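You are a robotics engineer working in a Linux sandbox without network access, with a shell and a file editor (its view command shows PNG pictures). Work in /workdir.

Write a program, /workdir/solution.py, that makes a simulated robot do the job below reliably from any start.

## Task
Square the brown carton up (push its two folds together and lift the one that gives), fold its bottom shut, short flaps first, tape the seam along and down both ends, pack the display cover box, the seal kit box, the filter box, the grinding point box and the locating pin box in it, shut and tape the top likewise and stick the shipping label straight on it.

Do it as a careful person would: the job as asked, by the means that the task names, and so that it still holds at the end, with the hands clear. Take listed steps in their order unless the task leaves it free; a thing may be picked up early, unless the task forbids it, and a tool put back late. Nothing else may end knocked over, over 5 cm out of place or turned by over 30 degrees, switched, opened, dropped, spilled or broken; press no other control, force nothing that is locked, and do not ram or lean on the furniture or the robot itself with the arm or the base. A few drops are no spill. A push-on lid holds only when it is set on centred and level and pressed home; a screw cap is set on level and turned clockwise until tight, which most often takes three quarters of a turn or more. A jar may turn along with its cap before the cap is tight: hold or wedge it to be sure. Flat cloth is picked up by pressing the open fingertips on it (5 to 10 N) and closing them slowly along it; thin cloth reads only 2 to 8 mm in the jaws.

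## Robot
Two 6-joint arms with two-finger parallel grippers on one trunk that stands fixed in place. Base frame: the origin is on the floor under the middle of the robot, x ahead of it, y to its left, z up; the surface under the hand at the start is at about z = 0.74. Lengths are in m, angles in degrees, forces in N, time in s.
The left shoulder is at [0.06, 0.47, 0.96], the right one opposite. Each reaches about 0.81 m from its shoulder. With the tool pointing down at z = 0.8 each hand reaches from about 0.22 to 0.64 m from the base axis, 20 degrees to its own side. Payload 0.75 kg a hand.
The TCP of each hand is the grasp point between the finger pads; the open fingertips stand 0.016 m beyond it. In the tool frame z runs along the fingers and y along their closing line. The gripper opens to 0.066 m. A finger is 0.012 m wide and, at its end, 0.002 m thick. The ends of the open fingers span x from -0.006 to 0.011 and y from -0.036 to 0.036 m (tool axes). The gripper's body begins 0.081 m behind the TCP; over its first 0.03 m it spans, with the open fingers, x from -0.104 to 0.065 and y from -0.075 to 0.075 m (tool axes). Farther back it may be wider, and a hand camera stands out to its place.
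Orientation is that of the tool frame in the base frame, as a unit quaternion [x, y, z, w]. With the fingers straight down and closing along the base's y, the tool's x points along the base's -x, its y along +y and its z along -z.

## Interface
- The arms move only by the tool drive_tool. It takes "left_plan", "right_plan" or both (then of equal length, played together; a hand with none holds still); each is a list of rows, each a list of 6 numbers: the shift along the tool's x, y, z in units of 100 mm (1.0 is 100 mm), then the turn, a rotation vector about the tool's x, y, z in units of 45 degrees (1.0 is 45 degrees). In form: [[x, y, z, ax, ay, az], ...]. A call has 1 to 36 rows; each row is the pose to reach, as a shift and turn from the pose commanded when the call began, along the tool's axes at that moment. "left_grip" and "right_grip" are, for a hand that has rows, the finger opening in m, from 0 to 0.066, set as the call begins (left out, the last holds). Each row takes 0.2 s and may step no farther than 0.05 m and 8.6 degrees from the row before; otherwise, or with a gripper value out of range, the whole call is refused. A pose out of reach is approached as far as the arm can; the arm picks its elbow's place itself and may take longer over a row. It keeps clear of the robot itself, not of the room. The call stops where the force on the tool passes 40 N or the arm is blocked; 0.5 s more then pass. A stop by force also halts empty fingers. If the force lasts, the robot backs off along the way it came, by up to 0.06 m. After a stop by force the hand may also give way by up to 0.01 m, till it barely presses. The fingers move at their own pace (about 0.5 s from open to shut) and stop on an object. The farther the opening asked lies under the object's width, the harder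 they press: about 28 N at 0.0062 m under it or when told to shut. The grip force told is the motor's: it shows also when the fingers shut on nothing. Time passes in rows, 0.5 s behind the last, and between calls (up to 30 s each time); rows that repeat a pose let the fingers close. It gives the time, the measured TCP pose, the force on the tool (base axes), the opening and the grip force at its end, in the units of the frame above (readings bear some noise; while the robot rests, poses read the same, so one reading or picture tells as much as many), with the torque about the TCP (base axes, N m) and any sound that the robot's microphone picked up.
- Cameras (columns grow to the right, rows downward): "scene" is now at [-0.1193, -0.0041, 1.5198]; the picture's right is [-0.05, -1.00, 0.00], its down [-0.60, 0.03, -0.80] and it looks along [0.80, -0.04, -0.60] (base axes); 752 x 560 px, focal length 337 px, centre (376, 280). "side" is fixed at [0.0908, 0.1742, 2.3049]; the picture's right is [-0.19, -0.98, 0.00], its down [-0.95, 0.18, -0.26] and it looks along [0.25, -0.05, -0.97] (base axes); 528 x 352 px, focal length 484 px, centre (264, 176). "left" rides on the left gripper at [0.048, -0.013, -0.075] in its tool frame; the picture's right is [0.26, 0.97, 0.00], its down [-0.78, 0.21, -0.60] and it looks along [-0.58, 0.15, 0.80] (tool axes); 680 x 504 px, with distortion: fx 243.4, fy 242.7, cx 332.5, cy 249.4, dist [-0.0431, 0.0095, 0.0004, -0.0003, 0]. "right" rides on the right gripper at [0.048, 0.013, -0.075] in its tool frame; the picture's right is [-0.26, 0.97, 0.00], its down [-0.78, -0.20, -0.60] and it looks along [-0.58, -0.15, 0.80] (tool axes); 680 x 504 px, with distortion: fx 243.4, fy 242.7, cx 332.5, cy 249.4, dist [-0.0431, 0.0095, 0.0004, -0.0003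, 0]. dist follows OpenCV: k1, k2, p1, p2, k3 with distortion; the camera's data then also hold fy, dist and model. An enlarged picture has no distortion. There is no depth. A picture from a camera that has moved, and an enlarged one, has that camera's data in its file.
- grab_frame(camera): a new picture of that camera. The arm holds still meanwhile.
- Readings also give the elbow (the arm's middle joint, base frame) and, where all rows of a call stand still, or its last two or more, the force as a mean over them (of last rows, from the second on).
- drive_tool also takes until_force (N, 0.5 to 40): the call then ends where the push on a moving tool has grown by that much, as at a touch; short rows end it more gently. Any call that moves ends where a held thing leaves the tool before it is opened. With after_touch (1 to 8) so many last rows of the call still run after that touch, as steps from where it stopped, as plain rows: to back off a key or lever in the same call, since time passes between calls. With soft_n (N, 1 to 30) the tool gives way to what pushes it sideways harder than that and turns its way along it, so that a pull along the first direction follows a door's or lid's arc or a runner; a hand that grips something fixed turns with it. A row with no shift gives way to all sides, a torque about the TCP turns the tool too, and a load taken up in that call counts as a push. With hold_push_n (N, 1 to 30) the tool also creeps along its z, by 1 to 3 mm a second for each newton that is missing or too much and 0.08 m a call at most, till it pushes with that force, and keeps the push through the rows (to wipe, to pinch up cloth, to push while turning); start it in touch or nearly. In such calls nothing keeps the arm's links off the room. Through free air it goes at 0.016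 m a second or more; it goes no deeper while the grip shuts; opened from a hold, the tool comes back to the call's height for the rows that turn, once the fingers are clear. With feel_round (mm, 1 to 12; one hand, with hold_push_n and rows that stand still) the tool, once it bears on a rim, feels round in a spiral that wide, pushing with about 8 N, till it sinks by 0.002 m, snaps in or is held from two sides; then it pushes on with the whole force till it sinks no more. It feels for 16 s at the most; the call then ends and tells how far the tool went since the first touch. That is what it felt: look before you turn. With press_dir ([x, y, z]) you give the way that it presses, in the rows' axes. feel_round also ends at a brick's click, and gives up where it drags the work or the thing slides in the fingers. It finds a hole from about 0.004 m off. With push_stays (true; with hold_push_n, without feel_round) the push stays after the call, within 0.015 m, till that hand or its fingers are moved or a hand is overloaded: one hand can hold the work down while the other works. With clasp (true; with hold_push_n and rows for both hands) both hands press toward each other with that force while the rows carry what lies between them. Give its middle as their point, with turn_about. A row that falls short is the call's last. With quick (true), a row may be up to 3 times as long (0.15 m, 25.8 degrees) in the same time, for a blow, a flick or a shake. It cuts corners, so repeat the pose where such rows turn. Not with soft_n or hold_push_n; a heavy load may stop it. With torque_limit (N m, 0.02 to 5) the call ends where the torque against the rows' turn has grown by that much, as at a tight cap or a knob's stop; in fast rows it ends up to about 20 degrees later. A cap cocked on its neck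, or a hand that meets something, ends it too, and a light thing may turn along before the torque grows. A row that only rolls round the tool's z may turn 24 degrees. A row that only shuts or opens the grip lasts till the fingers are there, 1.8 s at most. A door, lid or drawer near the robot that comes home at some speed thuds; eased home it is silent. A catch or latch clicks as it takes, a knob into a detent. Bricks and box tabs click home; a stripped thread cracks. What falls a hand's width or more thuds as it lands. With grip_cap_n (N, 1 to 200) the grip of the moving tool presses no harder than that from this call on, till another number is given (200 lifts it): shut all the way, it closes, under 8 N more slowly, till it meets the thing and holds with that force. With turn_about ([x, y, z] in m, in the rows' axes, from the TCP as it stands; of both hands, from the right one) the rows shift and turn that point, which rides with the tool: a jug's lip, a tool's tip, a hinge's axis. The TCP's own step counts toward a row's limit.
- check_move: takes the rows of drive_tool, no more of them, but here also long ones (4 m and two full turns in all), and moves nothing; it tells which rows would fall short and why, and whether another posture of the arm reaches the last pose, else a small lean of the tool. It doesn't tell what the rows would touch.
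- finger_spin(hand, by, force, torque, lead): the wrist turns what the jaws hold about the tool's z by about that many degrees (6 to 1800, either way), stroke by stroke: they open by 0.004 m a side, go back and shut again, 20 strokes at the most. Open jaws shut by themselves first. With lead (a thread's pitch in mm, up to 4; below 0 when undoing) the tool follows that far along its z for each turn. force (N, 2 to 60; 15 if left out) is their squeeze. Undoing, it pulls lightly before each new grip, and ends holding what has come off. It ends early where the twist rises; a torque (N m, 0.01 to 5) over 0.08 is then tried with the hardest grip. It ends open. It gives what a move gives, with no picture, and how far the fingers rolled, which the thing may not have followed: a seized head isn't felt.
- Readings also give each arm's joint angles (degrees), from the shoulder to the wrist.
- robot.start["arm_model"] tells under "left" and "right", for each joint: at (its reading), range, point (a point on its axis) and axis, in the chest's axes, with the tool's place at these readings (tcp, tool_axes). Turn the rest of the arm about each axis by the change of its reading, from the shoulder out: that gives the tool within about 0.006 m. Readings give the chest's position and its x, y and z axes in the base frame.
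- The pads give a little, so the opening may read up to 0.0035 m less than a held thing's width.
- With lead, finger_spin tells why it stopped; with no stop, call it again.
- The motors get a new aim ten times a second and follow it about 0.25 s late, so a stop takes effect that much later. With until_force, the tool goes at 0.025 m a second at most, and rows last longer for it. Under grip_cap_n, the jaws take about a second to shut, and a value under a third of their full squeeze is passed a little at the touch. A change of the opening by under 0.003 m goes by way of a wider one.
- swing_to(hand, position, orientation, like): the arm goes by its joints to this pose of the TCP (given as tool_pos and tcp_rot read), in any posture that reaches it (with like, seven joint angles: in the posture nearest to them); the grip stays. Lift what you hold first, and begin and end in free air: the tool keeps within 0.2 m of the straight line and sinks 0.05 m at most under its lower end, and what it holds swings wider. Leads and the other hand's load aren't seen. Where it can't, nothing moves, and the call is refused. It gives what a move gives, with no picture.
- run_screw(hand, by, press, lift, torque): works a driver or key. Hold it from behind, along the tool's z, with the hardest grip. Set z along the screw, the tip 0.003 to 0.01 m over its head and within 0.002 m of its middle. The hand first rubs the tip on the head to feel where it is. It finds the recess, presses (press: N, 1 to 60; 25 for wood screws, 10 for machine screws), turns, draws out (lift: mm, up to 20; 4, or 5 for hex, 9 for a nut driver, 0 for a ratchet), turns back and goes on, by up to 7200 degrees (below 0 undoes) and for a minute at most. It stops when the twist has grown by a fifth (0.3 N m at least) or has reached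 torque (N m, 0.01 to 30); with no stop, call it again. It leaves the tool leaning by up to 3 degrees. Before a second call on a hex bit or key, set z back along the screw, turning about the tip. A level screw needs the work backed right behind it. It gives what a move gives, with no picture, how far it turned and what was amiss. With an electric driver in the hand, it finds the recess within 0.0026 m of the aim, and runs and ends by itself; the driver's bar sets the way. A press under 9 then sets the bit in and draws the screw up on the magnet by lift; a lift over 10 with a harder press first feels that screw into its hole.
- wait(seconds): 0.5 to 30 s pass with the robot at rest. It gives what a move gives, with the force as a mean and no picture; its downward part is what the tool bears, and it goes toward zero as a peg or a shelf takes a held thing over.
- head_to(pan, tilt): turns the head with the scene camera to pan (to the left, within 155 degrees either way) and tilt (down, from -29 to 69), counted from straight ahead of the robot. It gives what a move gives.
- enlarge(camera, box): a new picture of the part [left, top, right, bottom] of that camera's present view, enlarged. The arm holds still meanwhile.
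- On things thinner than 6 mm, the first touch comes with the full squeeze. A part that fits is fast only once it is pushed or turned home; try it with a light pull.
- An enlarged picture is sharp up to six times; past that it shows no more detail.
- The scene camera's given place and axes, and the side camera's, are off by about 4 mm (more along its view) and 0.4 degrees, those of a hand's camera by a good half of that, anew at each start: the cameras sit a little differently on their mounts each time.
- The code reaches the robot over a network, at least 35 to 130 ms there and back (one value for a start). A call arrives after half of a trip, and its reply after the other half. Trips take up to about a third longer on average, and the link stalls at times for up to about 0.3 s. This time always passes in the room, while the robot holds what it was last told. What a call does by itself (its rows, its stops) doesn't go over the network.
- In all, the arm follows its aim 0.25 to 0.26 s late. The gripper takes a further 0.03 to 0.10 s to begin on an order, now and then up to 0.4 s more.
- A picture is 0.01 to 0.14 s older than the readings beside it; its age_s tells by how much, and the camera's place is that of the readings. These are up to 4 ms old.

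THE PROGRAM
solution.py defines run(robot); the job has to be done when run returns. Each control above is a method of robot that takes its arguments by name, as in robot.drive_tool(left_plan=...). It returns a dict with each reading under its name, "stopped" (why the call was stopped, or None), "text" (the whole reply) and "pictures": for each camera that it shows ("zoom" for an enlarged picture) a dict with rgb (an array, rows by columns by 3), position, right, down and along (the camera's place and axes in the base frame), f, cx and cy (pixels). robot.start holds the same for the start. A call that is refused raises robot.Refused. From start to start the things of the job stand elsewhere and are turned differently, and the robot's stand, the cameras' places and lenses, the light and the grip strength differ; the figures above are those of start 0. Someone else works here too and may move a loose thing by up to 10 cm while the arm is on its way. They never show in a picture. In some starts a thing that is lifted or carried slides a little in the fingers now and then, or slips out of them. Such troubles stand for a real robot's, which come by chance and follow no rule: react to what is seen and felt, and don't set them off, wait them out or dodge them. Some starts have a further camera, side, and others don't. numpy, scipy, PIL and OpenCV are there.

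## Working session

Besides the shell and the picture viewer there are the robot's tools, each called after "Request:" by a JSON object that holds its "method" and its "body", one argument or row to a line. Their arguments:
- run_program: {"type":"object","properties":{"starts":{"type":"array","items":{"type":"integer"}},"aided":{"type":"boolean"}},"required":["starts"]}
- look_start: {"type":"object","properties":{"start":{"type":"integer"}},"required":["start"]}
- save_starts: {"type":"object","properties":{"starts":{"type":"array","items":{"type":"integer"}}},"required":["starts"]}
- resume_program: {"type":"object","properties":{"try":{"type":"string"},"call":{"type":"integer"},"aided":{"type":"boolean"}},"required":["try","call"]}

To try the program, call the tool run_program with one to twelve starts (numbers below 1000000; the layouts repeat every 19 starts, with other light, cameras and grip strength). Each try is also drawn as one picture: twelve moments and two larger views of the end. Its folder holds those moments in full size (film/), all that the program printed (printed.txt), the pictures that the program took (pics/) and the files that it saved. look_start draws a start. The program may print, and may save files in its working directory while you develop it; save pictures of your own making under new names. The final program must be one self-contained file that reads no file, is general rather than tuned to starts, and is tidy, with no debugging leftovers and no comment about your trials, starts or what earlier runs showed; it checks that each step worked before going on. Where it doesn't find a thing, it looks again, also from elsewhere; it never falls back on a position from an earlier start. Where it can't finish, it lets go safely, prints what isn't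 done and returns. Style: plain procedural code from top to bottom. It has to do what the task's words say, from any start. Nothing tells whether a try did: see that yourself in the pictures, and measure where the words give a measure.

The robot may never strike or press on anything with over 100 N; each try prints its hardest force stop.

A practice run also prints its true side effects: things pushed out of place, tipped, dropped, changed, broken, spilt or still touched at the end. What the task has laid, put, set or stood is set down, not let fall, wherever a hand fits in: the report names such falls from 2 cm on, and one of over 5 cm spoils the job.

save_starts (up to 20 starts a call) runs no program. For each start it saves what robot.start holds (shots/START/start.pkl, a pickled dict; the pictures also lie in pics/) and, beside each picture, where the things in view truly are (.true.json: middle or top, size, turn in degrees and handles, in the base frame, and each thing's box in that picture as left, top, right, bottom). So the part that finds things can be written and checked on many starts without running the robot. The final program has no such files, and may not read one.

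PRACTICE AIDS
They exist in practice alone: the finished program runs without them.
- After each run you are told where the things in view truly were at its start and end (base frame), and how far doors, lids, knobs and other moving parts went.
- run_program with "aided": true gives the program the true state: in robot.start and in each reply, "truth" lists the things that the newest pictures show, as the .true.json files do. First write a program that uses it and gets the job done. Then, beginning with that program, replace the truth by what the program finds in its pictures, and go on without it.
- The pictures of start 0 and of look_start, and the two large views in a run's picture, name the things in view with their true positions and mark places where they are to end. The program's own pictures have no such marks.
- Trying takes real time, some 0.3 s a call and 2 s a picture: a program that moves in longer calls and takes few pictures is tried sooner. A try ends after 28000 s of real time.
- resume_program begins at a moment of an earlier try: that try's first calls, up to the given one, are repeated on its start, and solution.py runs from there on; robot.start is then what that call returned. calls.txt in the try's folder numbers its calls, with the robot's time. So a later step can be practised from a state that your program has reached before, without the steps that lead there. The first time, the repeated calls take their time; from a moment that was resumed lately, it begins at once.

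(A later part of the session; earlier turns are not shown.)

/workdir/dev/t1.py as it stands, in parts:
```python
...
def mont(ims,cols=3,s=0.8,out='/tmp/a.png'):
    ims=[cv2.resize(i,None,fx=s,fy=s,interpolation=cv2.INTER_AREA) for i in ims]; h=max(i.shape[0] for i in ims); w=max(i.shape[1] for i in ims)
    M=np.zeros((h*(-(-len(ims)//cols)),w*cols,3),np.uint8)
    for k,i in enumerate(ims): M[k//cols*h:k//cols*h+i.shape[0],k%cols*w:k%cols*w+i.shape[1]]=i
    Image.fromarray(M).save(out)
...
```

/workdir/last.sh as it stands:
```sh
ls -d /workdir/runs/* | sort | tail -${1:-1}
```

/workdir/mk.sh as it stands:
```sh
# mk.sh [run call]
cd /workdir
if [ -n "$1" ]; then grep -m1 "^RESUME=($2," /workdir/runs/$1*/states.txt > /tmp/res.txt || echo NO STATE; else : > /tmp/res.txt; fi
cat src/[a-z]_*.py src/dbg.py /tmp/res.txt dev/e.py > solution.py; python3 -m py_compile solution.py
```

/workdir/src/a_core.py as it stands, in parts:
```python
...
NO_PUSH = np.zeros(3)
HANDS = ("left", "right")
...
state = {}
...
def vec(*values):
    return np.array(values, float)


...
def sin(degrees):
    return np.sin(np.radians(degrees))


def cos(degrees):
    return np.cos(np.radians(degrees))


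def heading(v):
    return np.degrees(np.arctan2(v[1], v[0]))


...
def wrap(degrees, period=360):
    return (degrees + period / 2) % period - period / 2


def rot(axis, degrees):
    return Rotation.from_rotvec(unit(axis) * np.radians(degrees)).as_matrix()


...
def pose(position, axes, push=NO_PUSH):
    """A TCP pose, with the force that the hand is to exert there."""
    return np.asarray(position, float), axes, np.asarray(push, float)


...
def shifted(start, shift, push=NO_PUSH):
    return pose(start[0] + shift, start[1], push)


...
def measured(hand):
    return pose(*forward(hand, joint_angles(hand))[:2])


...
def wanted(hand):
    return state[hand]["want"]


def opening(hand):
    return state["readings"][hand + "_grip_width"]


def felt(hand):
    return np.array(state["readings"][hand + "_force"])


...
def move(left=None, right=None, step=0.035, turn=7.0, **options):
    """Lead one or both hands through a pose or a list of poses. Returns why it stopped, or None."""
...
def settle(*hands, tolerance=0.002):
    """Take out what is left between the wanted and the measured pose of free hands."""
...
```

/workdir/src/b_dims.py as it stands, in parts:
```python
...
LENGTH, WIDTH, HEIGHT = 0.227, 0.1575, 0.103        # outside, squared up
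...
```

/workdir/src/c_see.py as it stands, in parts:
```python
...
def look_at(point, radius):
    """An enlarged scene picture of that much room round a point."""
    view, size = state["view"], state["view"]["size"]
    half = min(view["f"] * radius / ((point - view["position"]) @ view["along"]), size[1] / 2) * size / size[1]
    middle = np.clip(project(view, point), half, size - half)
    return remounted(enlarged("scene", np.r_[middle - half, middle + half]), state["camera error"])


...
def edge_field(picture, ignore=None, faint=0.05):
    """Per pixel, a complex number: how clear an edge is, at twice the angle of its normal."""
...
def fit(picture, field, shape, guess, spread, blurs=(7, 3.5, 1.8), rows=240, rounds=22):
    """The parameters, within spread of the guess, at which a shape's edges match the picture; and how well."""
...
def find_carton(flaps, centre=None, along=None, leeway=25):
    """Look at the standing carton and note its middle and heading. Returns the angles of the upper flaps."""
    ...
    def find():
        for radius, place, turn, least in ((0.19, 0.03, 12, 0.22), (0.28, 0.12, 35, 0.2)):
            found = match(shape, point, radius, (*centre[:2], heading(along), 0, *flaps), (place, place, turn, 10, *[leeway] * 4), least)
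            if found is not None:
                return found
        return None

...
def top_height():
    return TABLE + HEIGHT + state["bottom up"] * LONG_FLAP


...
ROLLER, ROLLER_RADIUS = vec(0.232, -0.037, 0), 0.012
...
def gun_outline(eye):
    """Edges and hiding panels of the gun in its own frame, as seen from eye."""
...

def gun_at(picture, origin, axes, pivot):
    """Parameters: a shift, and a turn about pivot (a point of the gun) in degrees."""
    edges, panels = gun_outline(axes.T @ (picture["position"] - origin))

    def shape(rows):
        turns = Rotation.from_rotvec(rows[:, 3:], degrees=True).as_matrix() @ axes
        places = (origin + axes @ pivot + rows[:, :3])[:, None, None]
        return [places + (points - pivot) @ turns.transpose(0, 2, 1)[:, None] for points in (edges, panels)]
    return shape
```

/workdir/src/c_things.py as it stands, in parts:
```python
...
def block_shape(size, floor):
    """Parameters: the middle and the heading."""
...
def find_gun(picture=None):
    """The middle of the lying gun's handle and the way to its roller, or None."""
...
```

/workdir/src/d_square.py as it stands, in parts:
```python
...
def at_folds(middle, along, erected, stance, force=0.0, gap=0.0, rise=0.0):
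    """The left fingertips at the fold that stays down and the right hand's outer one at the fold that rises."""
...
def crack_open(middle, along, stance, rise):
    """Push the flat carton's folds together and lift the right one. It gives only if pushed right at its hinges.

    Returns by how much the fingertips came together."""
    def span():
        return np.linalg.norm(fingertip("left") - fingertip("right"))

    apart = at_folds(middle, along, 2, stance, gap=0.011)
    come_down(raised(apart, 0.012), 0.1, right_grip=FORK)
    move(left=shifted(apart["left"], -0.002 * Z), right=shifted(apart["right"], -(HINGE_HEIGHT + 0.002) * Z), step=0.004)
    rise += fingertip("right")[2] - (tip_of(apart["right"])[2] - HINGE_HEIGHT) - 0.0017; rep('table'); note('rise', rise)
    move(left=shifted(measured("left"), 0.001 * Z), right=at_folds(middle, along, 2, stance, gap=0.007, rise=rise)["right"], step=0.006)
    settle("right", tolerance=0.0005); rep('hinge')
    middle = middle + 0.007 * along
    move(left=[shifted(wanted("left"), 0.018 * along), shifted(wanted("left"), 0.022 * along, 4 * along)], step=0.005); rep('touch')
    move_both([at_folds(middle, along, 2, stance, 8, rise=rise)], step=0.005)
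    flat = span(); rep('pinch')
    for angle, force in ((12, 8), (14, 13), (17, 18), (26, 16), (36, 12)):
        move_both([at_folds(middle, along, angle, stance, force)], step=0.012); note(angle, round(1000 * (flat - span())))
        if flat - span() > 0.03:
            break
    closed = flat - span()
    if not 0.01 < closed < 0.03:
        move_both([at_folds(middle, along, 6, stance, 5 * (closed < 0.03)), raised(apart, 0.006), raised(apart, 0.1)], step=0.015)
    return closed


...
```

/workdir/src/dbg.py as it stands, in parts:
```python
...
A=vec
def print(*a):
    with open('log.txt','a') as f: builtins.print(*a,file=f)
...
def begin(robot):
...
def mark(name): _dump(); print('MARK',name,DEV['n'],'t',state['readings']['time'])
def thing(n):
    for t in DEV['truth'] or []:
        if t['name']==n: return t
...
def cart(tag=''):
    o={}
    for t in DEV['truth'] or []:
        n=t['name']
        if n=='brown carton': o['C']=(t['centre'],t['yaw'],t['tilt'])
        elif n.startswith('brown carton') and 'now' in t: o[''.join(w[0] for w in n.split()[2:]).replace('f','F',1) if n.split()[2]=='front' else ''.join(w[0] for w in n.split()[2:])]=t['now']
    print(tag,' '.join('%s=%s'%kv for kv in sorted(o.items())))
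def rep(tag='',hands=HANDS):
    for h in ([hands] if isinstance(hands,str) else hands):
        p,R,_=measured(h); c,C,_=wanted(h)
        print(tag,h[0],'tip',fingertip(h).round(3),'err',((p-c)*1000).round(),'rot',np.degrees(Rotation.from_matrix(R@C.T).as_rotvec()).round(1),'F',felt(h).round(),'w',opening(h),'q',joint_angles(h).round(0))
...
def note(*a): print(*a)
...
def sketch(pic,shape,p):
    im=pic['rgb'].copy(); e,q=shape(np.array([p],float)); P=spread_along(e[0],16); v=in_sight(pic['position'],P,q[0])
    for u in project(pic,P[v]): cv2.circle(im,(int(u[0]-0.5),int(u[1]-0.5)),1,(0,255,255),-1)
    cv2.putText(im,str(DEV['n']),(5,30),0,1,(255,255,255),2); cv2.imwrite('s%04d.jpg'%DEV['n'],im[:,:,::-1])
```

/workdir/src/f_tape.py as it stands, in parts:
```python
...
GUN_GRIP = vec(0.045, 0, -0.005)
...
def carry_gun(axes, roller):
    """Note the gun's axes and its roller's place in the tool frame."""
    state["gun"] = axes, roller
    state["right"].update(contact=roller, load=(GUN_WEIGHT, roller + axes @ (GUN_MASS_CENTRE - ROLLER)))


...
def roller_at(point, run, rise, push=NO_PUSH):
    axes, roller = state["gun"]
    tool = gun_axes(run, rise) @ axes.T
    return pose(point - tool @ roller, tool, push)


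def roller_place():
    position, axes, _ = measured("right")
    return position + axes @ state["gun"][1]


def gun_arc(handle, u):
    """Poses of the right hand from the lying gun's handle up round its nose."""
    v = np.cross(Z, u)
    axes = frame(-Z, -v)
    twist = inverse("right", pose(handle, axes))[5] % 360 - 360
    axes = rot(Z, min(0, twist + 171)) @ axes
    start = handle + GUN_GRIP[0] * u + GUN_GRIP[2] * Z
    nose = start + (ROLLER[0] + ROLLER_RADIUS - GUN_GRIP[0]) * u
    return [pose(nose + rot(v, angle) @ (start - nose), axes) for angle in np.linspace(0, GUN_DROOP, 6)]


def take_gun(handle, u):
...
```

```bash
cd /workdir && python3 - <<'E'
s=open('src/c_see.py').read()
a=s.index('def gun_at(')
s=s[:a]+'''def gun_at(picture, origin, axes, pivot, basis=np.eye(3), hiding=np.zeros((0, 4, 3))):
    """Parameters, in the axes of basis: a shift, and a turn about pivot (a point of the gun) in degrees."""
    edges, panels = gun_outline(axes.T @ (picture["position"] - origin))

    def shape(rows):
        turns = Rotation.from_rotvec(rows[:, 3:] @ basis.T, degrees=True).as_matrix() @ axes
        places = (origin + axes @ pivot + rows[:, :3] @ basis.T)[:, None, None]
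        moved = [places + (points - pivot) @ turns.transpose(0, 2, 1)[:, None] for points in (edges, panels)]
        return moved[0], np.concatenate([moved[1], np.broadcast_to(hiding, (len(rows), *hiding.shape))], axis=1)
    return shape
'''
s=s.replace('''        for radius, place, turn, least in ((0.19, 0.03, 12, 0.22), (0.28, 0.12, 35, 0.2)):''','''        for radius, place, turn, least in ((0.19, 0.025, 12, 0.165), (0.28, 0.12, 35, 0.18)):''')
open('src/c_see.py','w').write(s)
s=open('src/d_square.py').read()
s=s.replace('''    move(left=shifted(measured("left"), 0.001 * Z), right=at_folds(middle, along, 2, stance, gap=0.007, rise=rise)["right"], step=0.006)
    settle("right", tolerance=0.0005); rep('hinge')''','''    move(left=shifted(measured("left"), 0.002 * Z), right=at_folds(middle, along, 2, stance, gap=0.007, rise=rise)["right"], step=0.006)
    settle(*HANDS, tolerance=0.0005); rep('hinge')''')
open('src/d_square.py','w').write(s)
s=open('src/f_tape.py').read()
s=s.replace('''def gun_arc(''','''def watch_gun():
    """The gun turns in the jaws under load: look at it and note how it is held now."""
    position, tool, _ = measured("right")
    axes = tool @ state["gun"][0]
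    origin = roller_place() - axes @ ROLLER
    picture = look_at(origin + axes @ vec(0.13, 0, 0), 0.15)
    centre, along = state["carton"]
    carton = block_shape(vec(LENGTH, WIDTH, HEIGHT), top_height() - HEIGHT)(np.array([[*centre[:2], heading(along)]]))[1][0]
    shape = gun_at(picture, origin, axes, GUN_GRIP, tool, carton)
    found, merit = fit(picture, edge_field(picture), shape, np.zeros(6), (0.006, 0.005, 0.006, 7, 9, 16))
    note('gun', found, round(merit, 2)); sketch(picture, shape, found)
    if merit > 0.2:
        turned_axes = Rotation.from_rotvec(found[3:], degrees=True).as_matrix() @ state["gun"][0]
        carry_gun(turned_axes, state["gun"][1] + found[:3] + (turned_axes - state["gun"][0]) @ (ROLLER - GUN_GRIP))
    return merit > 0.2


def gun_arc(''')
open('src/f_tape.py','w').write(s)
E
cat >> src/dbg.py <<'E'
def true_gun():
    "handle and axes from the truth: u from centre-handle, w from the tilt"
    g=thing('red tape gun')
    if not g or 'handles' not in g: return None
    h=A(*g['handles'][0]); d=A(*g['centre'])-h; G0=measured('right')[1]@state['gun'][0]
    def res(r):
        G=Rotation.from_rotvec(r,degrees=True).as_matrix()@G0
        return np.r_[(G@A(0.093,0.017,0)-d)/0.0007,(np.degrees(np.arccos(np.clip(G[2,2],-1,1)))-g['tilt'])/0.4,wrap(heading(G[:,0])-g['yaw'])*np.hypot(*G[:2,0])/0.4,r/30]
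    r=optimize.least_squares(res,np.zeros(3)).x
    return h,Rotation.from_rotvec(r,degrees=True).as_matrix()@G0
def gstate(tag,top,run):
    def desc(P,G):
        w=np.cross(Z,run); d=P-top
        return 's%.0f l%.0f z%.0f rise%.0f yaw%.0f lean%.0f'%(1000*d@run,1000*d@w,1000*d[2],np.degrees(np.arctan2(-G[2,0],-G[:,0]@run)),np.degrees(np.arcsin(G[:,2]@run)),np.degrees(np.arcsin(G[2,2])))
    t=true_gun(); R=measured('right')[1]; G=state['gun'][0]
    print('G',tag,desc(roller_place(),R@G),'| true',t and desc(t[0]+t[1]@ROLLER,t[1]),'| tw%.0f droop%.0f'%(np.degrees(np.arctan2(G[0,1],-G[1,1])),np.degrees(np.arctan2(G[2,0],-G[2,2]))),'w%.1f'%(1000*opening('right')),'F',felt('right').round())
E
cat > dev/e.py <<'E'
def run(robot):
    begin(robot)
    find_carton((90,90,90,90),leeway=2); cart()
    C,al=state['carton']; t=-al; top=C+top_height()*Z
    take_gun(*find_gun()); mark('gun')
    p,R,_=wanted('right'); T=roller_at(top-0.17*t-0.045*Z,t,90)
    move(right=[pose(p+0.05*Z,rot(Z,-100)@R),shifted(T,-0.1*Y+0.05*Z),T]); mark('pre')
    def at(s,z,rise,push=NO_PUSH,tag=None):
        move(right=roller_at(top+s*t+z*Z,t,rise,push),step=0.012)
        if tag: watch_gun(); gstate(tag,top,t)
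    at(-0.16,0.02,90,tag='high'); at(-0.16,-0.058,90,tag='low'); at(-0.14,-0.058,90); settle('right'); at(-0.14,-0.058,90,tag='near')
    at(-0.1255,-0.058,90,2*t,tag='2N'); at(-0.1255,-0.058,90,4*t,tag='4N'); at(-0.1255,-0.058,90,4*t,tag='4N')
    at(-0.1255,-0.035,90,4*t,tag='-35'); at(-0.1255,-0.01,90,4*t,tag='-10')
    for a in (20,45,70,90): at(-0.1135-0.012*cos(a),0.012*sin(a),90-a/6,4*cos(a)*t-6*sin(a)*Z)
    watch_gun(); gstate('edge',top,t)
    at(-0.085,0.012,75,-8*Z,tag='-85'); at(-0.04,0.012,75,-8*Z,tag='-40'); mark('-40')
E
./mk.sh 059_start1 130
```

```text
  File "solution.py", line 1514
    /workdir/runs/059_start1/states.txt:RESUME=(130,'gASVFxIAAAAAAAB9lCiMCHJlYWRpbmdzlH2UKIwHc3RvcHBlZJROjAR0aW1llEdAZ0AAAAAAAIwNbGVmdF90b29sX3Bvc5RdlChHP9YznA6+36RHP1o24uscQy1HP+39itq59VpljAxsZWZ0X3RjcF9yb3SUXZQoRz/go9cKPXCkRz/qNT987ZFoR7+8KPXCj1wpRz/MCDEm6XjVZYwKbGVmdF9mb3JjZZRdlChHQATMzMzMzM1HP/gAAAAAAABHQC8AAAAAAABljA5sZWZ0X2Z0X3RvcnF1ZZRdlChHP564UeuFHrhHv8Cj1wo9cKRHP7wo9cKPXClljA9sZWZ0X2dyaXBfd2lkdGiURz+w3tKIznA7jBFsZWZ0X2Zpbmdlcl9mb3JjZZRHAAAAAAAAAACMEWxlZnRfam9pbnQgYW5nbGVzlF2UKEdATTMzMzMzM0dANuZmZmZmZkcAAAAAAAAAAEdAVaAAAAAAAEc/2ZmZmZmZmkdARSZmZmZmZkfAGszMzMzMzWWMCmxlZnRfZWxib3eUXZQoRz/DMzMzMzMzRz/UvGp++dsjRz/zaURnOB1+ZYwOcmlnaHRfdG9vbF9wb3OUXZQoRz/Z/y5I6KceR7/Fl/YraufVRz/wYk3S8an8ZYwNcmlnaHRfdGNwX3JvdJRdlChHv7ysCDEm6XlHP+2p++dsi0RHP9bItDlYEGJHv6Jul41P3ztljAtyaWdodF9mb3JjZZRdlChHQBzMzMzMzM1HQAwAAAAAAABHP+mZmZmZmZpljA9yaWdodF9mdF90b3JxdWWUXZQoRz+pmZmZmZmaRz+UeuFHrhR7R7++uFHrhR64ZYwQcmlnaHRfZ3JpcF93aWR0aJRHAAAAAAAAAACMEnJpZ2h0X2Zpbmdlcl9mb3JjZZRHQDdmZmZmZmaMEnJpZ2h0X2pvaW50IGFuZ2xlc5RdlChHQDiAAAAAAABHQCgAAAAAAABHAAAAAAAAAABHQFbMzMzMzM1HQEWzMzMzMzNHQFIgAAAAAABHv/gAAAAAAABljAtyaWdodF9lbGJvd5RdlChHP8XCj1wo9cNHv9rhR64UeuFHP/Pb9If8uSRljA5jaGVzdCBwb3NpdGlvbpRdlChHvyo24uscQy1HAAAAAAAAAABHP+63gDRtxdZljApjaGVzdCBheGVzlF2UKF2UKEc/8AAAAAAAAEcAAAAAAAAAAEc/Gjbi6xxDLWVdlChHAAAAAAAAAABHP/AAAAAAAABHAAAAAAAAAABlXZQoR78aNuLrHEMtRwAAAAAAAAAARz/wAAAAAAAAZWWMDmhlYWQgcGFuLCB0aWx0lF2UKEcAAAAAAAAAAEdASAAAAAAAAGWMBXRha2VulIwAlIwPbGVmdF9tZWFuIGZvcmNllF2UKEdADGZmZmZmZke/+zMzMzMzM0c/6AAAAAAAAGWMEHJpZ2h0X21lYW4gZm9yY2WUXZQoR8AUmZmZmZmaR8AQFHrhR64UR7/uFHrhR64UZYwubGVmdCBqb2ludHMgYWxsb3cgYSB0dXJuIGFib3V0IHRoZSB0b29sJ3MgeiBvZpRdlChHQGVAAAAAAABHwGaAAAAAAABljC9yaWdodCBqb2ludHMgYWxsb3cgYSB0dXJuIGFib3V0IHRoZSB0b29sJ3MgeiBvZpRdlChHQGVAAAAAAABHwGVAAAAAAABldYwMY2FtZXJhIGVycm9ylIwWbnVtcHkuX2Nv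cmUubXVsdGlhcnJheZSMDF9yZWNvbnN0cnVjdJSTlIwFbnVtcHmUjAduZGFycmF5lJOUSwCFlEMBYpSHlFKUKEsBSwaFlGg4jAVkdHlwZZSTlIwCZjiUiYiHlFKUKEsDjAE8lE5OTkr/////Sv////9LAHSUYolDMJs5sUxEkzo/2rAninn1Xz/7dPSkkdt4v5rkt51eN8Q/aE/eIe0G0r92ErR7V8Lhv5R0lGKMBGxlZnSUfZQojARsb2FklE6MB2NvbnRhY3SUaDdoOksAhZRoPIeUUpQoSwFLA4WUaESJQxh7FK5H4Xp0PwAAAAAAAAAA/Knx0k1ikD+UdJRijAp6ZXJvIGVycm9ylGg3aDpLAIWUaDyHlFKUKEsBSwaFlGhEiUMwLVhgJMsW97/2ERhebQ2FP02ASXCLX78/PJ/s0B34AUALOMDrOFH4PwAAAAAAAACAlHSUYowEd2FudJRoN2g6SwCFlGg8h5RSlChLAUsDhZRoRIlDGKYW/4H2A9Y/3iz6NL8AeT8vkxjMZwjuP5R0lGJoN2g6SwCFlGg8h5RSlChLAUsDSwOGlGhEiUNIOUVsNcxJ2r/Yz++qlGXsP7VShqIByso/UJ60bT5N6T+h2TFNB4HdP6dvXySkyNm/Bd5EKy4O3b8AAAAAAAAAAGksPR0gg+y/lHSUYmg3aDpLAIWUaDyHlFKUKEsBSwOFlGhEiUMYAAAAAAAAAAAAAAAAAAAAAAAAAAAAACzAlHSUYoeUjAdjb21tYW5klGg3aDpLAIWUaDyHlFKUKEsBSwOFlGhEiUMYQLlcdzhh1T+gwR3QqQBpP+eLCjj+ce0/lHSUYmg3aDpLAIWUaDyHlFKUKEsBSwNLA4aUaESJQ0jS2/pe7FrXv/+qiRvS/+w/y1QkRdlTyz/t83FJMmfqPz+GJEb08do/SpWYxxAd2L9RzsnH5Jrbv8nNq8Jly6M/KmZke/3X7L+UdJRiaDdoOksAhZRoPIeUUpQoSwFLA4WUaESJQxgAAAAAAAAAAAAAAAAAAAAAAAAAAAAAAACUdJRih5SMBGdvYWyUaDdoOksAhZRoPIeUUpQoSwFLBoWUaESJQzAcLMiyaNxMQEuw3z2HODhAbKGQdQD8VUDyrbVpRH4IQHp5kU80VUZAFo9sbixBGsCUdJRijAN3YXmUaDdoOksAhZRoPIeUUpQoSwFLBoWUaESJQzAAAAAAAADwPwAAAAAAAPA/AAAAAAAA8D+r2mA/+DbtvwAAAAAAAPC//N8jpfXlsj+UdJRijAR0cmltlGg3aDpLAIWUaDyHlFKUKEsBSwaFlGhEiUMwAAAAAAAAAAAAAAAAAAAAAAAAAAAAAAAAAAAAAAAAAAAAAAAAAAAAAAAAAAAAAAAAlHSUYnWMBXJpZ2h0lH2UKGhLTmhMaE9oU2g3aDpLAIWUaDyHlFKUKEsBSwaFlGhEiUMwA+V7tYf95r91STeSaszBP/FlihU8SNi/3XQ8iZXdCED8JMOPWo/WPwAAAAAAAACAlHSUYmhaaDdoOksAhZRoPIeUUpQoSwFLA4WUaESJQxiGbENUBgbaP8z4H8EwHsW/5LwfY4aL8D+UdJRiaDdoOksAhZRoPIeUUpQoSwFLA0sDhpRoRIlDSGJvYUFPP++/ITzeJ+2Dw78gPN4n7YPDv7FiKo5Omcu/2EDntV0Y5j/YQOe1XRjmPwCqXjaQ9hM8zTt/Zp6g5j/MO39mnqDmv5R0lGJoN2g6SwCFlGg8h5RSlChLAUsDhZRoRIlDGAAAAAAAAAAAAAAAAAAAAAAAAAAAAAAAAJR0lGKHlGhuaDdoOksAhZRoPIeUUpQoSwFLA4WUaESJQxigkFNhw9XZP0LUzWafycW/68bSjmif8D+UdJRiaDdoOksAhZRoPIeUUpQoSwFLA0sDhpRoRIlDSLzpE4qVEe+/FlKBtYu7yb81l0zvcqnAv5U4EUVTNc6/KFCuHam85j9G4fThjzblP+TeNCLl4KS/0YEOfS2U5T9heyCY7Zfnv5R0lGJoN2g6SwCFlGg8h5RSlChLAUsDhZRoRIlDGAAAAAAAAAAAAAAAAAAAAAAAAAAAAAAAAJR0lGKHlGiCaDdoOksAhZRoPIeUUpQoSwFLBoWUaESJQzDBBhYAlec3QKiZPK+LsSdAptrT37a4VkDlHp5OzjlHQNDsnvdXPlJAOUOCPNAe8r+UdJRiaIloN2g6SwCFlGg8h5RSlChLAUsGhZRoRIlDMAAAAAAAAPC/AAAAAAAA8L8AAAAAAADwPwAAAAAAAPC/AAAAAAAA8D8AAAAAAADwv5R0lGJokGg3aDpLAIWUaDyHlFKUKEsBSwaFlGhEiUMwAAAAAAAAAAAAAAAAAAAAAAAAAAAAAAAAAAAAAAAAAAAAAAAA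AAAAAAAAAAAAAAAAlHSUYnWMBHZpZXeUfZQojAhwb3NpdGlvbpRoN2g6SwCFlGg8h5RSlChLAUsDhZRoRIlDGJx+pLFDA8G/l+Y06hV1Or+PdeXJfx34P5R0lGKMBXJpZ2h0lGg3aDpLAIWUaDyHlFKUKEsBSwOFlGhEiUMYnzgKPuqlhD90onoTjf/vv5f0k/LCU2c/lHSUYowEZG93bpRoN2g6SwCFlGg8h5RSlChLAUsDhZRoRIlDGKBPMBB9tee/1G2fhqw1g7/e/NI1MH3lv5R0lGKMBWFsb25nlGg3aDpLAIWUaDyHlFKUKEsBSwOFlGhEiUMYjBe6jhl95T/nQItHKF5zP6Xx/GPutee/lHSUYowBZpRHQHSQAAAAAACMAmN4lEdAd4AAAAAAAIwCY3mUR0BxgAAAAAAAjAVhZ2Vfc5RHP5FocrAgxJyMA3JnYpROjARzaXpllGg3aDpLAIWUaDyHlFKUKEsBSwKFlGhEiUMQAAAAAACAh0AAAAAAAICBQJR0lGJ1jAV0YWJsZZRoN2g6SwCFlGg8h5RSlChLAUsESwKGlGhBjAJmNJSJiIeUUpQoSwNoRU5OTkr/////Sv////9LAHSUYolDIFL0nD7Vfk4/uPScPrM/Gr+XmRk/qT8av2SZGT/ffk4/lHSUYowGdGhpbmdzlH2UKIwRZGlzcGxheSBjb3ZlciBib3iUaDdoOksAhZRoPIeUUpQoSwFLA4WUaESJQxgEA3txXWrhP+EPBMieYNw/AAAAAAAAAACUdJRiaDdoOksAhZRoPIeUUpQoSwFLA4WUaESJQxhdjISrnlPlPz9uUg192+c/AAAAAAAAAACUdJRihpSMDHNlYWwga2l0IGJveJRoN2g6SwCFlGg8h5RSlChLAUsDhZRoRIlDGMUQCJxyWuY/isc9AV9/yz8AAAAAAAAAAJR0lGJoN2g6SwCFlGg8h5RSlChLAUsDhZRoRIlDGAs/nKt4XO4/J7HUFu031D8AAAAAAAAAAJR0lGKGlIwKZmlsdGVyIGJveJRoN2g6SwCFlGg8h5RSlChLAUsDhZRoRIlDGJLL/+x5w9w/kKOCZlHI4j8AAAAAAAAAAJR0lGJoN2g6SwCFlGg8h5RSlChLAUsDhZRoRIlDGC5/0BB4ouo/Ja4P8qG84b8AAAAAAAAAAJR0lGKGlIwSZ3JpbmRpbmcgcG9pbnQgYm94lGg3aDpLAIWUaDyHlFKUKEsBSwOFlGhEiUMYeqhUGMvk2z/6V0uSUXbVPwAAAAAAAAAAlHSUYmg3aDpLAIWUaDyHlFKUKEsBSwOFlGhEiUMY+5u/FVuk5z/IaZfRrJDlPwAAAAAAAAAAlHSUYoaUjBBsb2NhdGluZyBwaW4gYm94lGg3aDpLAIWUaDyHlFKUKEsBSwOFlGhEiUMYK7sZvgej3j8V43elBzPZvwAAAAAAAAAAlHSUYmg3aDpLAIWUaDyHlFKUKEsBSwOFlGhEiUMYFrx6dqmf6L+qf/a95G/kPwAAAAAAAAAAlHSUYoaUjAVsYWJlbJRoN2g6SwCFlGg8h5RSlChLAUsDhZRoRIlDGN7hThagW+U/i2niQSXe2j8AAAAAAAAAAJR0lGJoN2g6SwCFlGg8h5RSlChLAUsDhZRoRIlDGJIUL6OadO8/FipcPTaDxz8AAAAAAAAAAJR0lGKGlIwDZ3VulGg3aDpLAIWUaDyHlFKUKEsBSwOFlGhEiUMYZNIwF9qy3z+wd2g5PZnQvwAAAAAAAAAAlHSUYmg3aDpLAIWUaDyHlFKUKEsBSwOFlGhEiUMYIShfa4u+7z+x98EuBybAvwAAAAAAAAAAlHSUYoaUdYwLZ3VuJ3MgcGxhY2WUam8BAACMBmNhcnRvbpRoN2g6SwCFlGg8h5RSlChLAUsDhZRoRIlDGDLKkW2oWto/zgjAoEXSn78AAAAAAAAAAJR0lGJoN2g6SwCFlGg8h5RSlChLAUsDhZRoRIlDGPG7LxgzX+w/LAF6bouZ3b8AAAAAAAAAAJR0lGKGlIwJYm90dG9tIHVwlIh1Lg==')
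                     ^
SyntaxError: invalid decimal literal
```

Request:
{"method": "resume_program", "body": {
  "try": "059_start1",
  "call": 130,
  "aided": true
}}

```text
start 1: the program crashed; ended at 187 s after 0 calls; force stops 0; side effects: pk carton back bottom is still touched; pk carton front bottom is still touched; picture: runs/060_start1/film.png
truly, at the start (base frame, m): display cover box middle [0.549, 0.441, 0.752], turned 48.0 degrees; brown carton inside top [0.444, 0.165, 0.818], turned -87.0 degrees; seal kit box middle [0.703, 0.211, 0.752], turned 19.0 degrees; filter box middle [0.455, 0.586, 0.758], turned 146.0 degrees; grinding point box middle [0.44, 0.333, 0.751], turned 132.0 degrees; locating pin box middle [0.478, -0.398, 0.754], turned -130.0 degrees; shipping label middle [0.673, 0.417, 0.815], turned -80.0 degrees; brown carton back bottom flap middle [0.408, 0.013, 0.751], turned to 0.0 degrees (shut 90.0, open 0.0); brown carton front bottom flap middle [0.4, 0.163, 0.742], turned to 0.0 degrees (shut 90.0, open 0.0); brown carton back wall middle [0.497, 0.018, 0.751], turned to 178.0 degrees (shut 90.0, open 0.0); brown carton left bottom flap middle [0.402, 0.198, 0.748], turned to 0.0 degrees (shut 90.0, open 0.0); brown carton left wall middle [0.487, 0.202, 0.748], turned to 2.0 degrees (shut 90.0, open 0.0); brown carton back top flap middle [0.585, 0.022, 0.751], turned to 0.0 degrees (shut 90.0, open 0.0); brown carton front top flap middle [0.577, 0.172, 0.742], turned to 0.0 degrees (shut 90.0, open 0.0); brown carton left top flap middle [0.572, 0.207, 0.748], turned to 0.0 degrees (shut 90.0, open 0.0); label feeder middle [0.699, 0.421, 0.777], turned -80.0 degrees
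truly, at the end (base frame, m): brown carton middle [0.381, -0.104, 0.866], turned -21.0 degrees; display cover box middle [0.549, 0.441, 0.752], turned 48.0 degrees; brown carton inside top [0.408, -0.033, 0.911], turned -21.0 degrees; seal kit box middle [0.703, 0.211, 0.752], turned 19.0 degrees; filter box middle [0.455, 0.586, 0.758], turned 146.0 degrees; grinding point box middle [0.44, 0.333, 0.751], turned 132.0 degrees; locating pin box middle [0.478, -0.398, 0.754], turned -130.0 degrees; shipping label middle [0.673, 0.417, 0.815], turned -80.0 degrees; brown carton left bottom flap middle [0.336, -0.004, 0.913], turned to 90.4 degrees (shut 90.0, open 0.0); brown carton back bottom flap middle [0.415, 0.006, 0.917], turned to 90.1 degrees (shut 90.0, open 0.0); brown carton left wall middle [0.3, 0.008, 0.866], turned to 92.4 degrees (shut 90.0, open 0.0); brown carton front bottom flap middle [0.394, -0.069, 0.917], turned to 90.3 degrees (shut 90.0, open 0.0); brown carton back wall middle [0.429, 0.042, 0.867], turned to 87.6 degrees (shut 90.0, open 0.0); brown carton right bottom flap middle [0.473, -0.059, 0.913], turned to 90.0 degrees (shut 90.0, open 0.0); brown carton left top flap middle [0.3, 0.008, 0.781], turned to -0.0 degrees (shut 90.0, open 0.0); brown carton back top flap middle [0.429, 0.042, 0.778], turned to -1.0 degrees (shut 90.0, open 0.0)
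truly, parts that move: brown carton back bottom flap turns from 90 (shut) to 0 (open) degrees: 0 at the start, 0 to 90.3 on the way, 90.1 at the end; brown carton front bottom flap turns from 90 (shut) to 0 (open) degrees: 0 at the start, 0 to 90.3 on the way, 90.3 at the end; brown carton back wall turns from 90 (shut) to 0 (open) degrees: 178 at the start, 45 to 178 on the way, 87.6 at the end; brown carton left bottom flap turns from 90 (shut) to 0 (open) degrees: 0 at the start, 0 to 149 on the way, 90.4 at the end; brown carton left wall turns from 90 (shut) to 0 (open) degrees: 2 at the start, 2 to 135 on the way, 92.4 at the end; brown carton back top flap turns from 90 (shut) to 0 (open) degrees: 0 at the start, -1 to 3.4 on the way, -1 at the end; brown carton front top flap turns from 90 (shut) to 0 (open) degrees: 0 at the start, -0.1 to 4.6 on the way, 3.9 at the end; brown carton left top flap turns from 90 (shut) to 0 (open) degrees: 0 at the start, 0 to 0 on the way, -0 at the end
nv5R0lGJoN2g6SwCFlGg8h5RSlChLAUsDhZRoRIlDGAAAAAAAAAAAAAAAAAAAAAAAAAAAAAAAAJR0lGKHlGiCaDdoOksAhZRoPIeUUpQoSwFLBoWUaESJQzDBBhYAlec3QKiZPK+LsSdAptrT37a4VkDlHp5OzjlHQNDsnvdXPlJAOUOCPNAe8r+UdJRiaIloN2g6SwCFlGg8h5RSlChLAUsGhZRoRIlDMAAAAAAAAPC/AAAAAAAA8L8AAAAAAADwPwAAAAAAAPC/AAAAAAAA8D8AAAAAAADwv5R0lGJokGg3aDpLAIWUaDyHlFKUKEsBSwaFlGhEiUMwAAAAAAAAAAAAAAAAAAAAAAAAAAAAAAAAAAAAAAAAAAAAAAAAAAAAAAAAAAAAAAAAlHSUYnWMBHZpZXeUfZQojAhwb3NpdGlvbpRoN2g6SwCFlGg8h5RSlChLAUsDhZRoRIlDGJx+pLFDA8G/l+Y06hV1Or+PdeXJfx34P5R0lGKMBXJpZ2h0lGg3aDpLAIWUaDyHlFKUKEsBSwOFlGhEiUMYnzgKPuqlhD90onoTjf/vv5f0k/LCU2c/lHSUYowEZG93bpRoN2g6SwCFlGg8h5RSlChLAUsDhZRoRIlDGKBPMBB9tee/1G2fhqw1g7/e/NI1MH3lv5R0lGKMBWFsb25nlGg3aDpLAIWUaDyHlFKUKEsBSwOFlGhEiUMYjBe6jhl95T/nQItHKF5zP6Xx/GPutee/lHSUYowBZpRHQHSQAAAAAACMAmN4lEdAd4AAAAAAAIwCY3mUR0BxgAAAAAAAjAVhZ2Vfc5RHP5FocrAgxJyMA3JnYpROjARzaXpllGg3aDpLAIWUaDyHlFKUKEsBSwKFlGhEiUMQAAAAAACAh0AAAAAAAICBQJR0lGJ1jAV0YWJsZZRoN2g6SwCFlGg8h5RSlChLAUsESwKGlGhBjAJmNJSJiIeUUpQoSwNoRU5OTkr/////Sv////9LAHSUYolDIFL0nD7Vfk4/uPScPrM/Gr+XmRk/qT8av2SZGT/ffk4/lHSUYowGdGhpbmdzlH2UKIwRZGlzcGxheSBjb3ZlciBib3iUaDdoOksAhZRoPIeUUpQoSwFLA4WUaESJQxgEA3txXWrhP+EPBMieYNw/AAAAAAAAAACUdJRiaDdoOksAhZRoPIeUUpQoSwFLA4WUaESJQxhdjISrnlPlPz9uUg192+c/AAAAAAAAAACUdJRihpSMDHNlYWwga2l0IGJveJRoN2g6SwCFlGg8h5RSlChLAUsDhZRoRIlDGMUQCJxyWuY/isc9AV9/yz8AAAAAAAAAAJR0lGJoN2g6SwCFlGg8h5RSlChLAUsDhZRoRIlDGAs/nKt4XO4/J7HUFu031D8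AAAAAAAAAAJR0lGKGlIwKZmlsdGVyIGJveJRoN2g6SwCFlGg8h5RSlChLAUsDhZRoRIlDGJLL/+x5w9w/kKOCZlHI4j8AAAAAAAAAAJR0lGJoN2g6SwCFlGg8h5RSlChLAUsDhZRoRIlDGC5/0BB4ouo/Ja4P8qG84b8AAAAAAAAAAJR0lGKGlIwSZ3JpbmRpbmcgcG9pbnQgYm94lGg3aDpLAIWUaDyHlFKUKEsBSwOFlGhEiUMYeqhUGMvk2z/6V0uSUXbVPwAAAAAAAAAAlHSUYmg3aDpLAIWUaDyHlFKUKEsBSwOFlGhEiUMY+5u/FVuk5z/IaZfRrJDlPwAAAAAAAAAAlHSUYoaUjBBsb2NhdGluZyBwaW4gYm94lGg3aDpLAIWUaDyHlFKUKEsBSwOFlGhEiUMYK7sZvgej3j8V43elBzPZvwAAAAAAAAAAlHSUYmg3aDpLAIWUaDyHlFKUKEsBSwOFlGhEiUMYFrx6dqmf6L+qf/a95G/kPwAAAAAAAAAAlHSUYoaUjAVsYWJlbJRoN2g6SwCFlGg8h5RSlChLAUsDhZRoRIlDGN7hThagW+U/i2niQSXe2j8AAAAAAAAAAJR0lGJoN2g6SwCFlGg8h5RSlChLAUsDhZRoRIlDGJIUL6OadO8/FipcPTaDxz8AAAAAAAAAAJR0lGKGlIwDZ3VulGg3aDpLAIWUaDyHlFKUKEsBSwOFlGhEiUMYZNIwF9qy3z+wd2g5PZnQvwAAAAAAAAAAlHSUYmg3aDpLAIWUaDyHlFKUKEsBSwOFlGhEiUMYIShfa4u+7z+x98EuBybAvwAAAAAAAAAAlHSUYoaUdYwLZ3VuJ3MgcGxhY2WUam8BAACMBmNhcnRvbpRoN2g6SwCFlGg8h5RSlChLAUsDhZRoRIlDGDLKkW2oWto/zgjAoEXSn78AAAAAAAAAAJR0lGJoN2g6SwCFlGg8h5RSlChLAUsDhZRoRIlDGPG7LxgzX+w/LAF6bouZ3b8AAAAAAAAAAJR0lGKGlIwJYm90dG9tIHVwlIh1Lg==')
                     ^
SyntaxError: invalid decimal literal
```

```bash
cd /workdir; d=$(./last.sh); cut -c1-170 $d/log.txt; tail -2 $d/printed.txt; cat > sk.sh <<'E'
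#!/bin/bash
# sk.sh rundir cols scale slice
python3 - <<P
exec(open('/workdir/dev/t1.py').read())
F=sorted(glob.glob('$1/s0*.jpg'))[$4]
mont([cv2.imread(f)[:,:,::-1] for f in F],$2,$3)
P
E
chmod +x sk.sh; ./sk.sh $d 4 0.5 :
```

```text
                     ^
SyntaxError: invalid decimal literalcut: /workdir/runs/060_start1/log.txt: No such file or directory
Traceback (most recent call last):
  File "<stdin>", line 3, in <module>
  File "<string>", line 12, in mont
ValueError: max() iterable argument is empty
```

View /tmp/a.png

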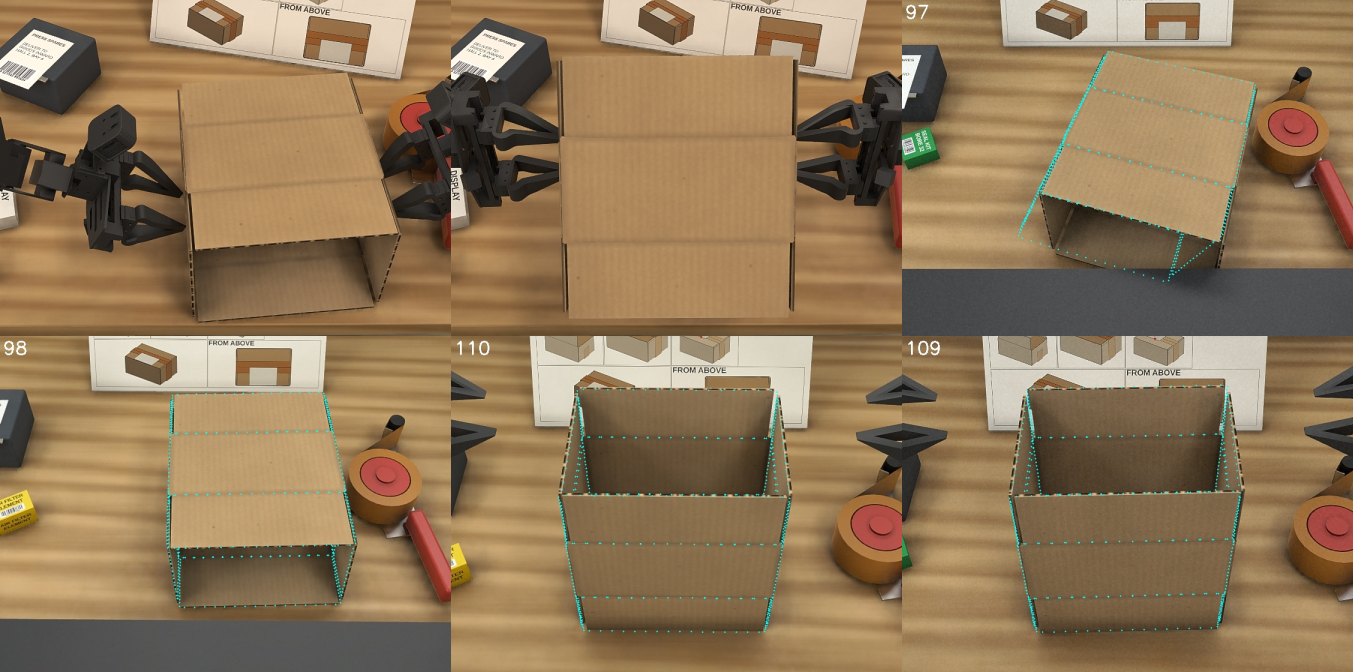

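```bash
cd /workdir && sed -i 's#runs/$1\*/states.txt#runs/$1/states.txt#; s#python3 -m py_compile solution.py#python3 -m py_compile solution.py 2>\&1 | cut -c1-200#' mk.sh && sed -i 's#^python3 - <<P#rm -f /tmp/a.png; python3 - <<P#' sk.sh && ./mk.sh 059_start1 130
```

```text
(no output)
```

Request:
{"method": "resume_program", "body": {
  "try": "059_start1",
  "call": 130,
  "aided": true
}}

```text
start 1: the program crashed; ended at 190 s after 6 calls; force stops 0; side effects: pk carton back bottom is still touched; pk carton front bottom is still touched; picture: runs/061_start1/film.png
truly, at the start (base frame, m): display cover box middle [0.549, 0.441, 0.752], turned 48.0 degrees; brown carton inside top [0.444, 0.165, 0.818], turned -87.0 degrees; seal kit box middle [0.703, 0.211, 0.752], turned 19.0 degrees; filter box middle [0.455, 0.586, 0.758], turned 146.0 degrees; grinding point box middle [0.44, 0.333, 0.751], turned 132.0 degrees; locating pin box middle [0.478, -0.398, 0.754], turned -130.0 degrees; shipping label middle [0.673, 0.417, 0.815], turned -80.0 degrees; brown carton back bottom flap middle [0.408, 0.013, 0.751], turned to 0.0 degrees (shut 90.0, open 0.0); brown carton front bottom flap middle [0.4, 0.163, 0.742], turned to 0.0 degrees (shut 90.0, open 0.0); brown carton back wall middle [0.497, 0.018, 0.751], turned to 178.0 degrees (shut 90.0, open 0.0); brown carton left bottom flap middle [0.402, 0.198, 0.748], turned to 0.0 degrees (shut 90.0, open 0.0); brown carton left wall middle [0.487, 0.202, 0.748], turned to 2.0 degrees (shut 90.0, open 0.0); brown carton back top flap middle [0.585, 0.022, 0.751], turned to 0.0 degrees (shut 90.0, open 0.0); brown carton front top flap middle [0.577, 0.172, 0.742], turned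 to 0.0 degrees (shut 90.0, open 0.0); brown carton left top flap middle [0.572, 0.207, 0.748], turned to 0.0 degrees (shut 90.0, open 0.0); label feeder middle [0.699, 0.421, 0.777], turned -80.0 degrees
truly, at the end (base frame, m): brown carton middle [0.381, -0.104, 0.866], turned -21.0 degrees; display cover box middle [0.549, 0.441, 0.752], turned 48.0 degrees; brown carton inside top [0.408, -0.033, 0.911], turned -21.0 degrees; seal kit box middle [0.703, 0.211, 0.752], turned 19.0 degrees; filter box middle [0.455, 0.586, 0.758], turned 146.0 degrees; grinding point box middle [0.44, 0.333, 0.751], turned 132.0 degrees; locating pin box middle [0.478, -0.398, 0.754], turned -130.0 degrees; shipping label middle [0.673, 0.417, 0.815], turned -80.0 degrees; brown carton left bottom flap middle [0.336, -0.004, 0.913], turned to 90.4 degrees (shut 90.0, open 0.0); brown carton back bottom flap middle [0.415, 0.006, 0.917], turned to 90.3 degrees (shut 90.0, open 0.0); brown carton left wall middle [0.3, 0.008, 0.866], turned to 92.4 degrees (shut 90.0, open 0.0); brown carton front bottom flap middle [0.394, -0.069, 0.917], turned to 90.3 degrees (shut 90.0, open 0.0); brown carton back wall middle [0.429, 0.041, 0.867], turned to 87.6 degrees (shut 90.0, open 0.0); brown carton right bottom flap middle [0.473, -0.059, 0.913], turned to 90.0 degrees (shut 90.0, open 0.0); brown carton left top flap middle [0.3, 0.008, 0.781], turned to -0.0 degrees (shut 90.0, open 0.0); brown carton back top flap middle [0.429, 0.042, 0.778], turned to -1.1 degrees (shut 90.0, open 0.0)
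truly, parts that move: brown carton back bottom flap turns from 90 (shut) to 0 (open) degrees: 0 at the start, 0 to 90.3 on the way, 90.3 at the end; brown carton front bottom flap turns from 90 (shut) to 0 (open) degrees: 0 at the start, 0 to 90.3 on the way, 90.3 at the end; brown carton back wall turns from 90 (shut) to 0 (open) degrees: 178 at the start, 87.6 to 178 on the way, 87.6 at the end; brown carton left bottom flap turns from 90 (shut) to 0 (open) degrees: 0 at the start, 0 to 90.4 on the way, 90.4 at the end; brown carton left wall turns from 90 (shut) to 0 (open) degrees: 2 at the start, 2 to 92.4 on the way, 92.4 at the end; brown carton back top flap turns from 90 (shut) to 0 (open) degrees: 0 at the start, -1.1 to 0 on the way, -1.1 at the end; brown carton front top flap turns from 90 (shut) to 0 (open) degrees: 0 at the start, 0 to 0 on the way, 0 at the end; brown carton left top flap turns from 90 (shut) to 0 (open) degrees: 0 at the start, 0 to 0 on the way, -0 at the end
^^^^^^^^^^^^^^^^^^^^^^^^^^^^^^^^^^^^^^^^^^^^^^^^^^^^^^^^^^
                   orientation=Rotation.from_matrix(arm["command"][1]).as_quat().tolist())["stopped"]
                   ^^^^^^^^^^^^^^^^^^^^^^^^^^^^^^^^^^^^^^^^^^^^^^^^^^^^^^^^^^^^^^^^^^^^^^^
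  File "solution.py", line 1417, in call
    _dump(); r=_call(name,**kw); DEV['n']+=1
               ~~~~~^^^^^^^^^^^
  File "solution.py", line 200, in call
    reply = getattr(state["robot"], name)(**arguments)
           ~~~~~~~~~~~~^^
Refused: it found no way there; nothing moved

During handling of the above exception, another exception occurred:

Traceback (most recent call last):
  File "solution.py", line 312, in swing
    stopped = call("swing_to", hand=hand, position=arm["command"][0].tolist(), like=np.insert(q, 2, 0).tolist(),
              ~~~~^^^^^^^^^^^^^^^^^^^^^^^^^^^^^^^^^^^^^^^^^^^^^^^^^^^^^^^^^^^^^^^^^^^^^^^^^^^^^^^^^^^^^^^^^^^^^^
  File "solution.py", line 1417, in call
    _dump(); r=_call(name,**kw); DEV['n']+=1
               ~~~~~^^^^^^^^^^^
  File "solution.py", line 200, in call
    reply = getattr(state["robot"], name)(**arguments)
Refused: it found no way there; nothing moved

During handling of the above exception, another exception occurred:

Traceback (most recent call last):
  File "solution.py", line 1519, in run
    take_gun(*find_gun()); mark('gun')
    ~~~~~~~~^^^^^^^^^^^^^
  File "solution.py", line 1255, in take_gun
    swing("right", shifted(arc[0], 0.1 * Z))
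    ~~~~~^^^^^^^^^^^^^^^^^^^^^^^^^^^^^^^^^^^
  File "solution.py", line 318, in swing
    return swing(hand, target, False)
  File "solution.py", line 316, in swing
    raise Trouble(f"the {hand} arm finds no way")
<run_path>.Trouble: the right arm finds no way
```

```bash
cd /workdir; d=$(./last.sh); cut -c1-170 $d/log.txt; tail -2 $d/printed.txt | cut -c1-200; ./sk.sh $d 4 0.5 :
```

```text
match [  0.4049  -0.0292 -20.6157   3.0085  89.9603  89.9971  90.7374  89.7792] 0.284
 C=([0.381, -0.104, 0.866], -21.0, 90) Fbf=90.3 bbf=90.1 btf=-1.0 bw=87.6 lbf=90.4 ltf=-0.0 lw=92.4 rbf=90.0
match [-0.0052  0.0012  0.      0.      0.      1.9716] 0.372
    raise Trouble(f"the {hand} arm finds no way")
<run_path>.Trouble: the right arm finds no way
```

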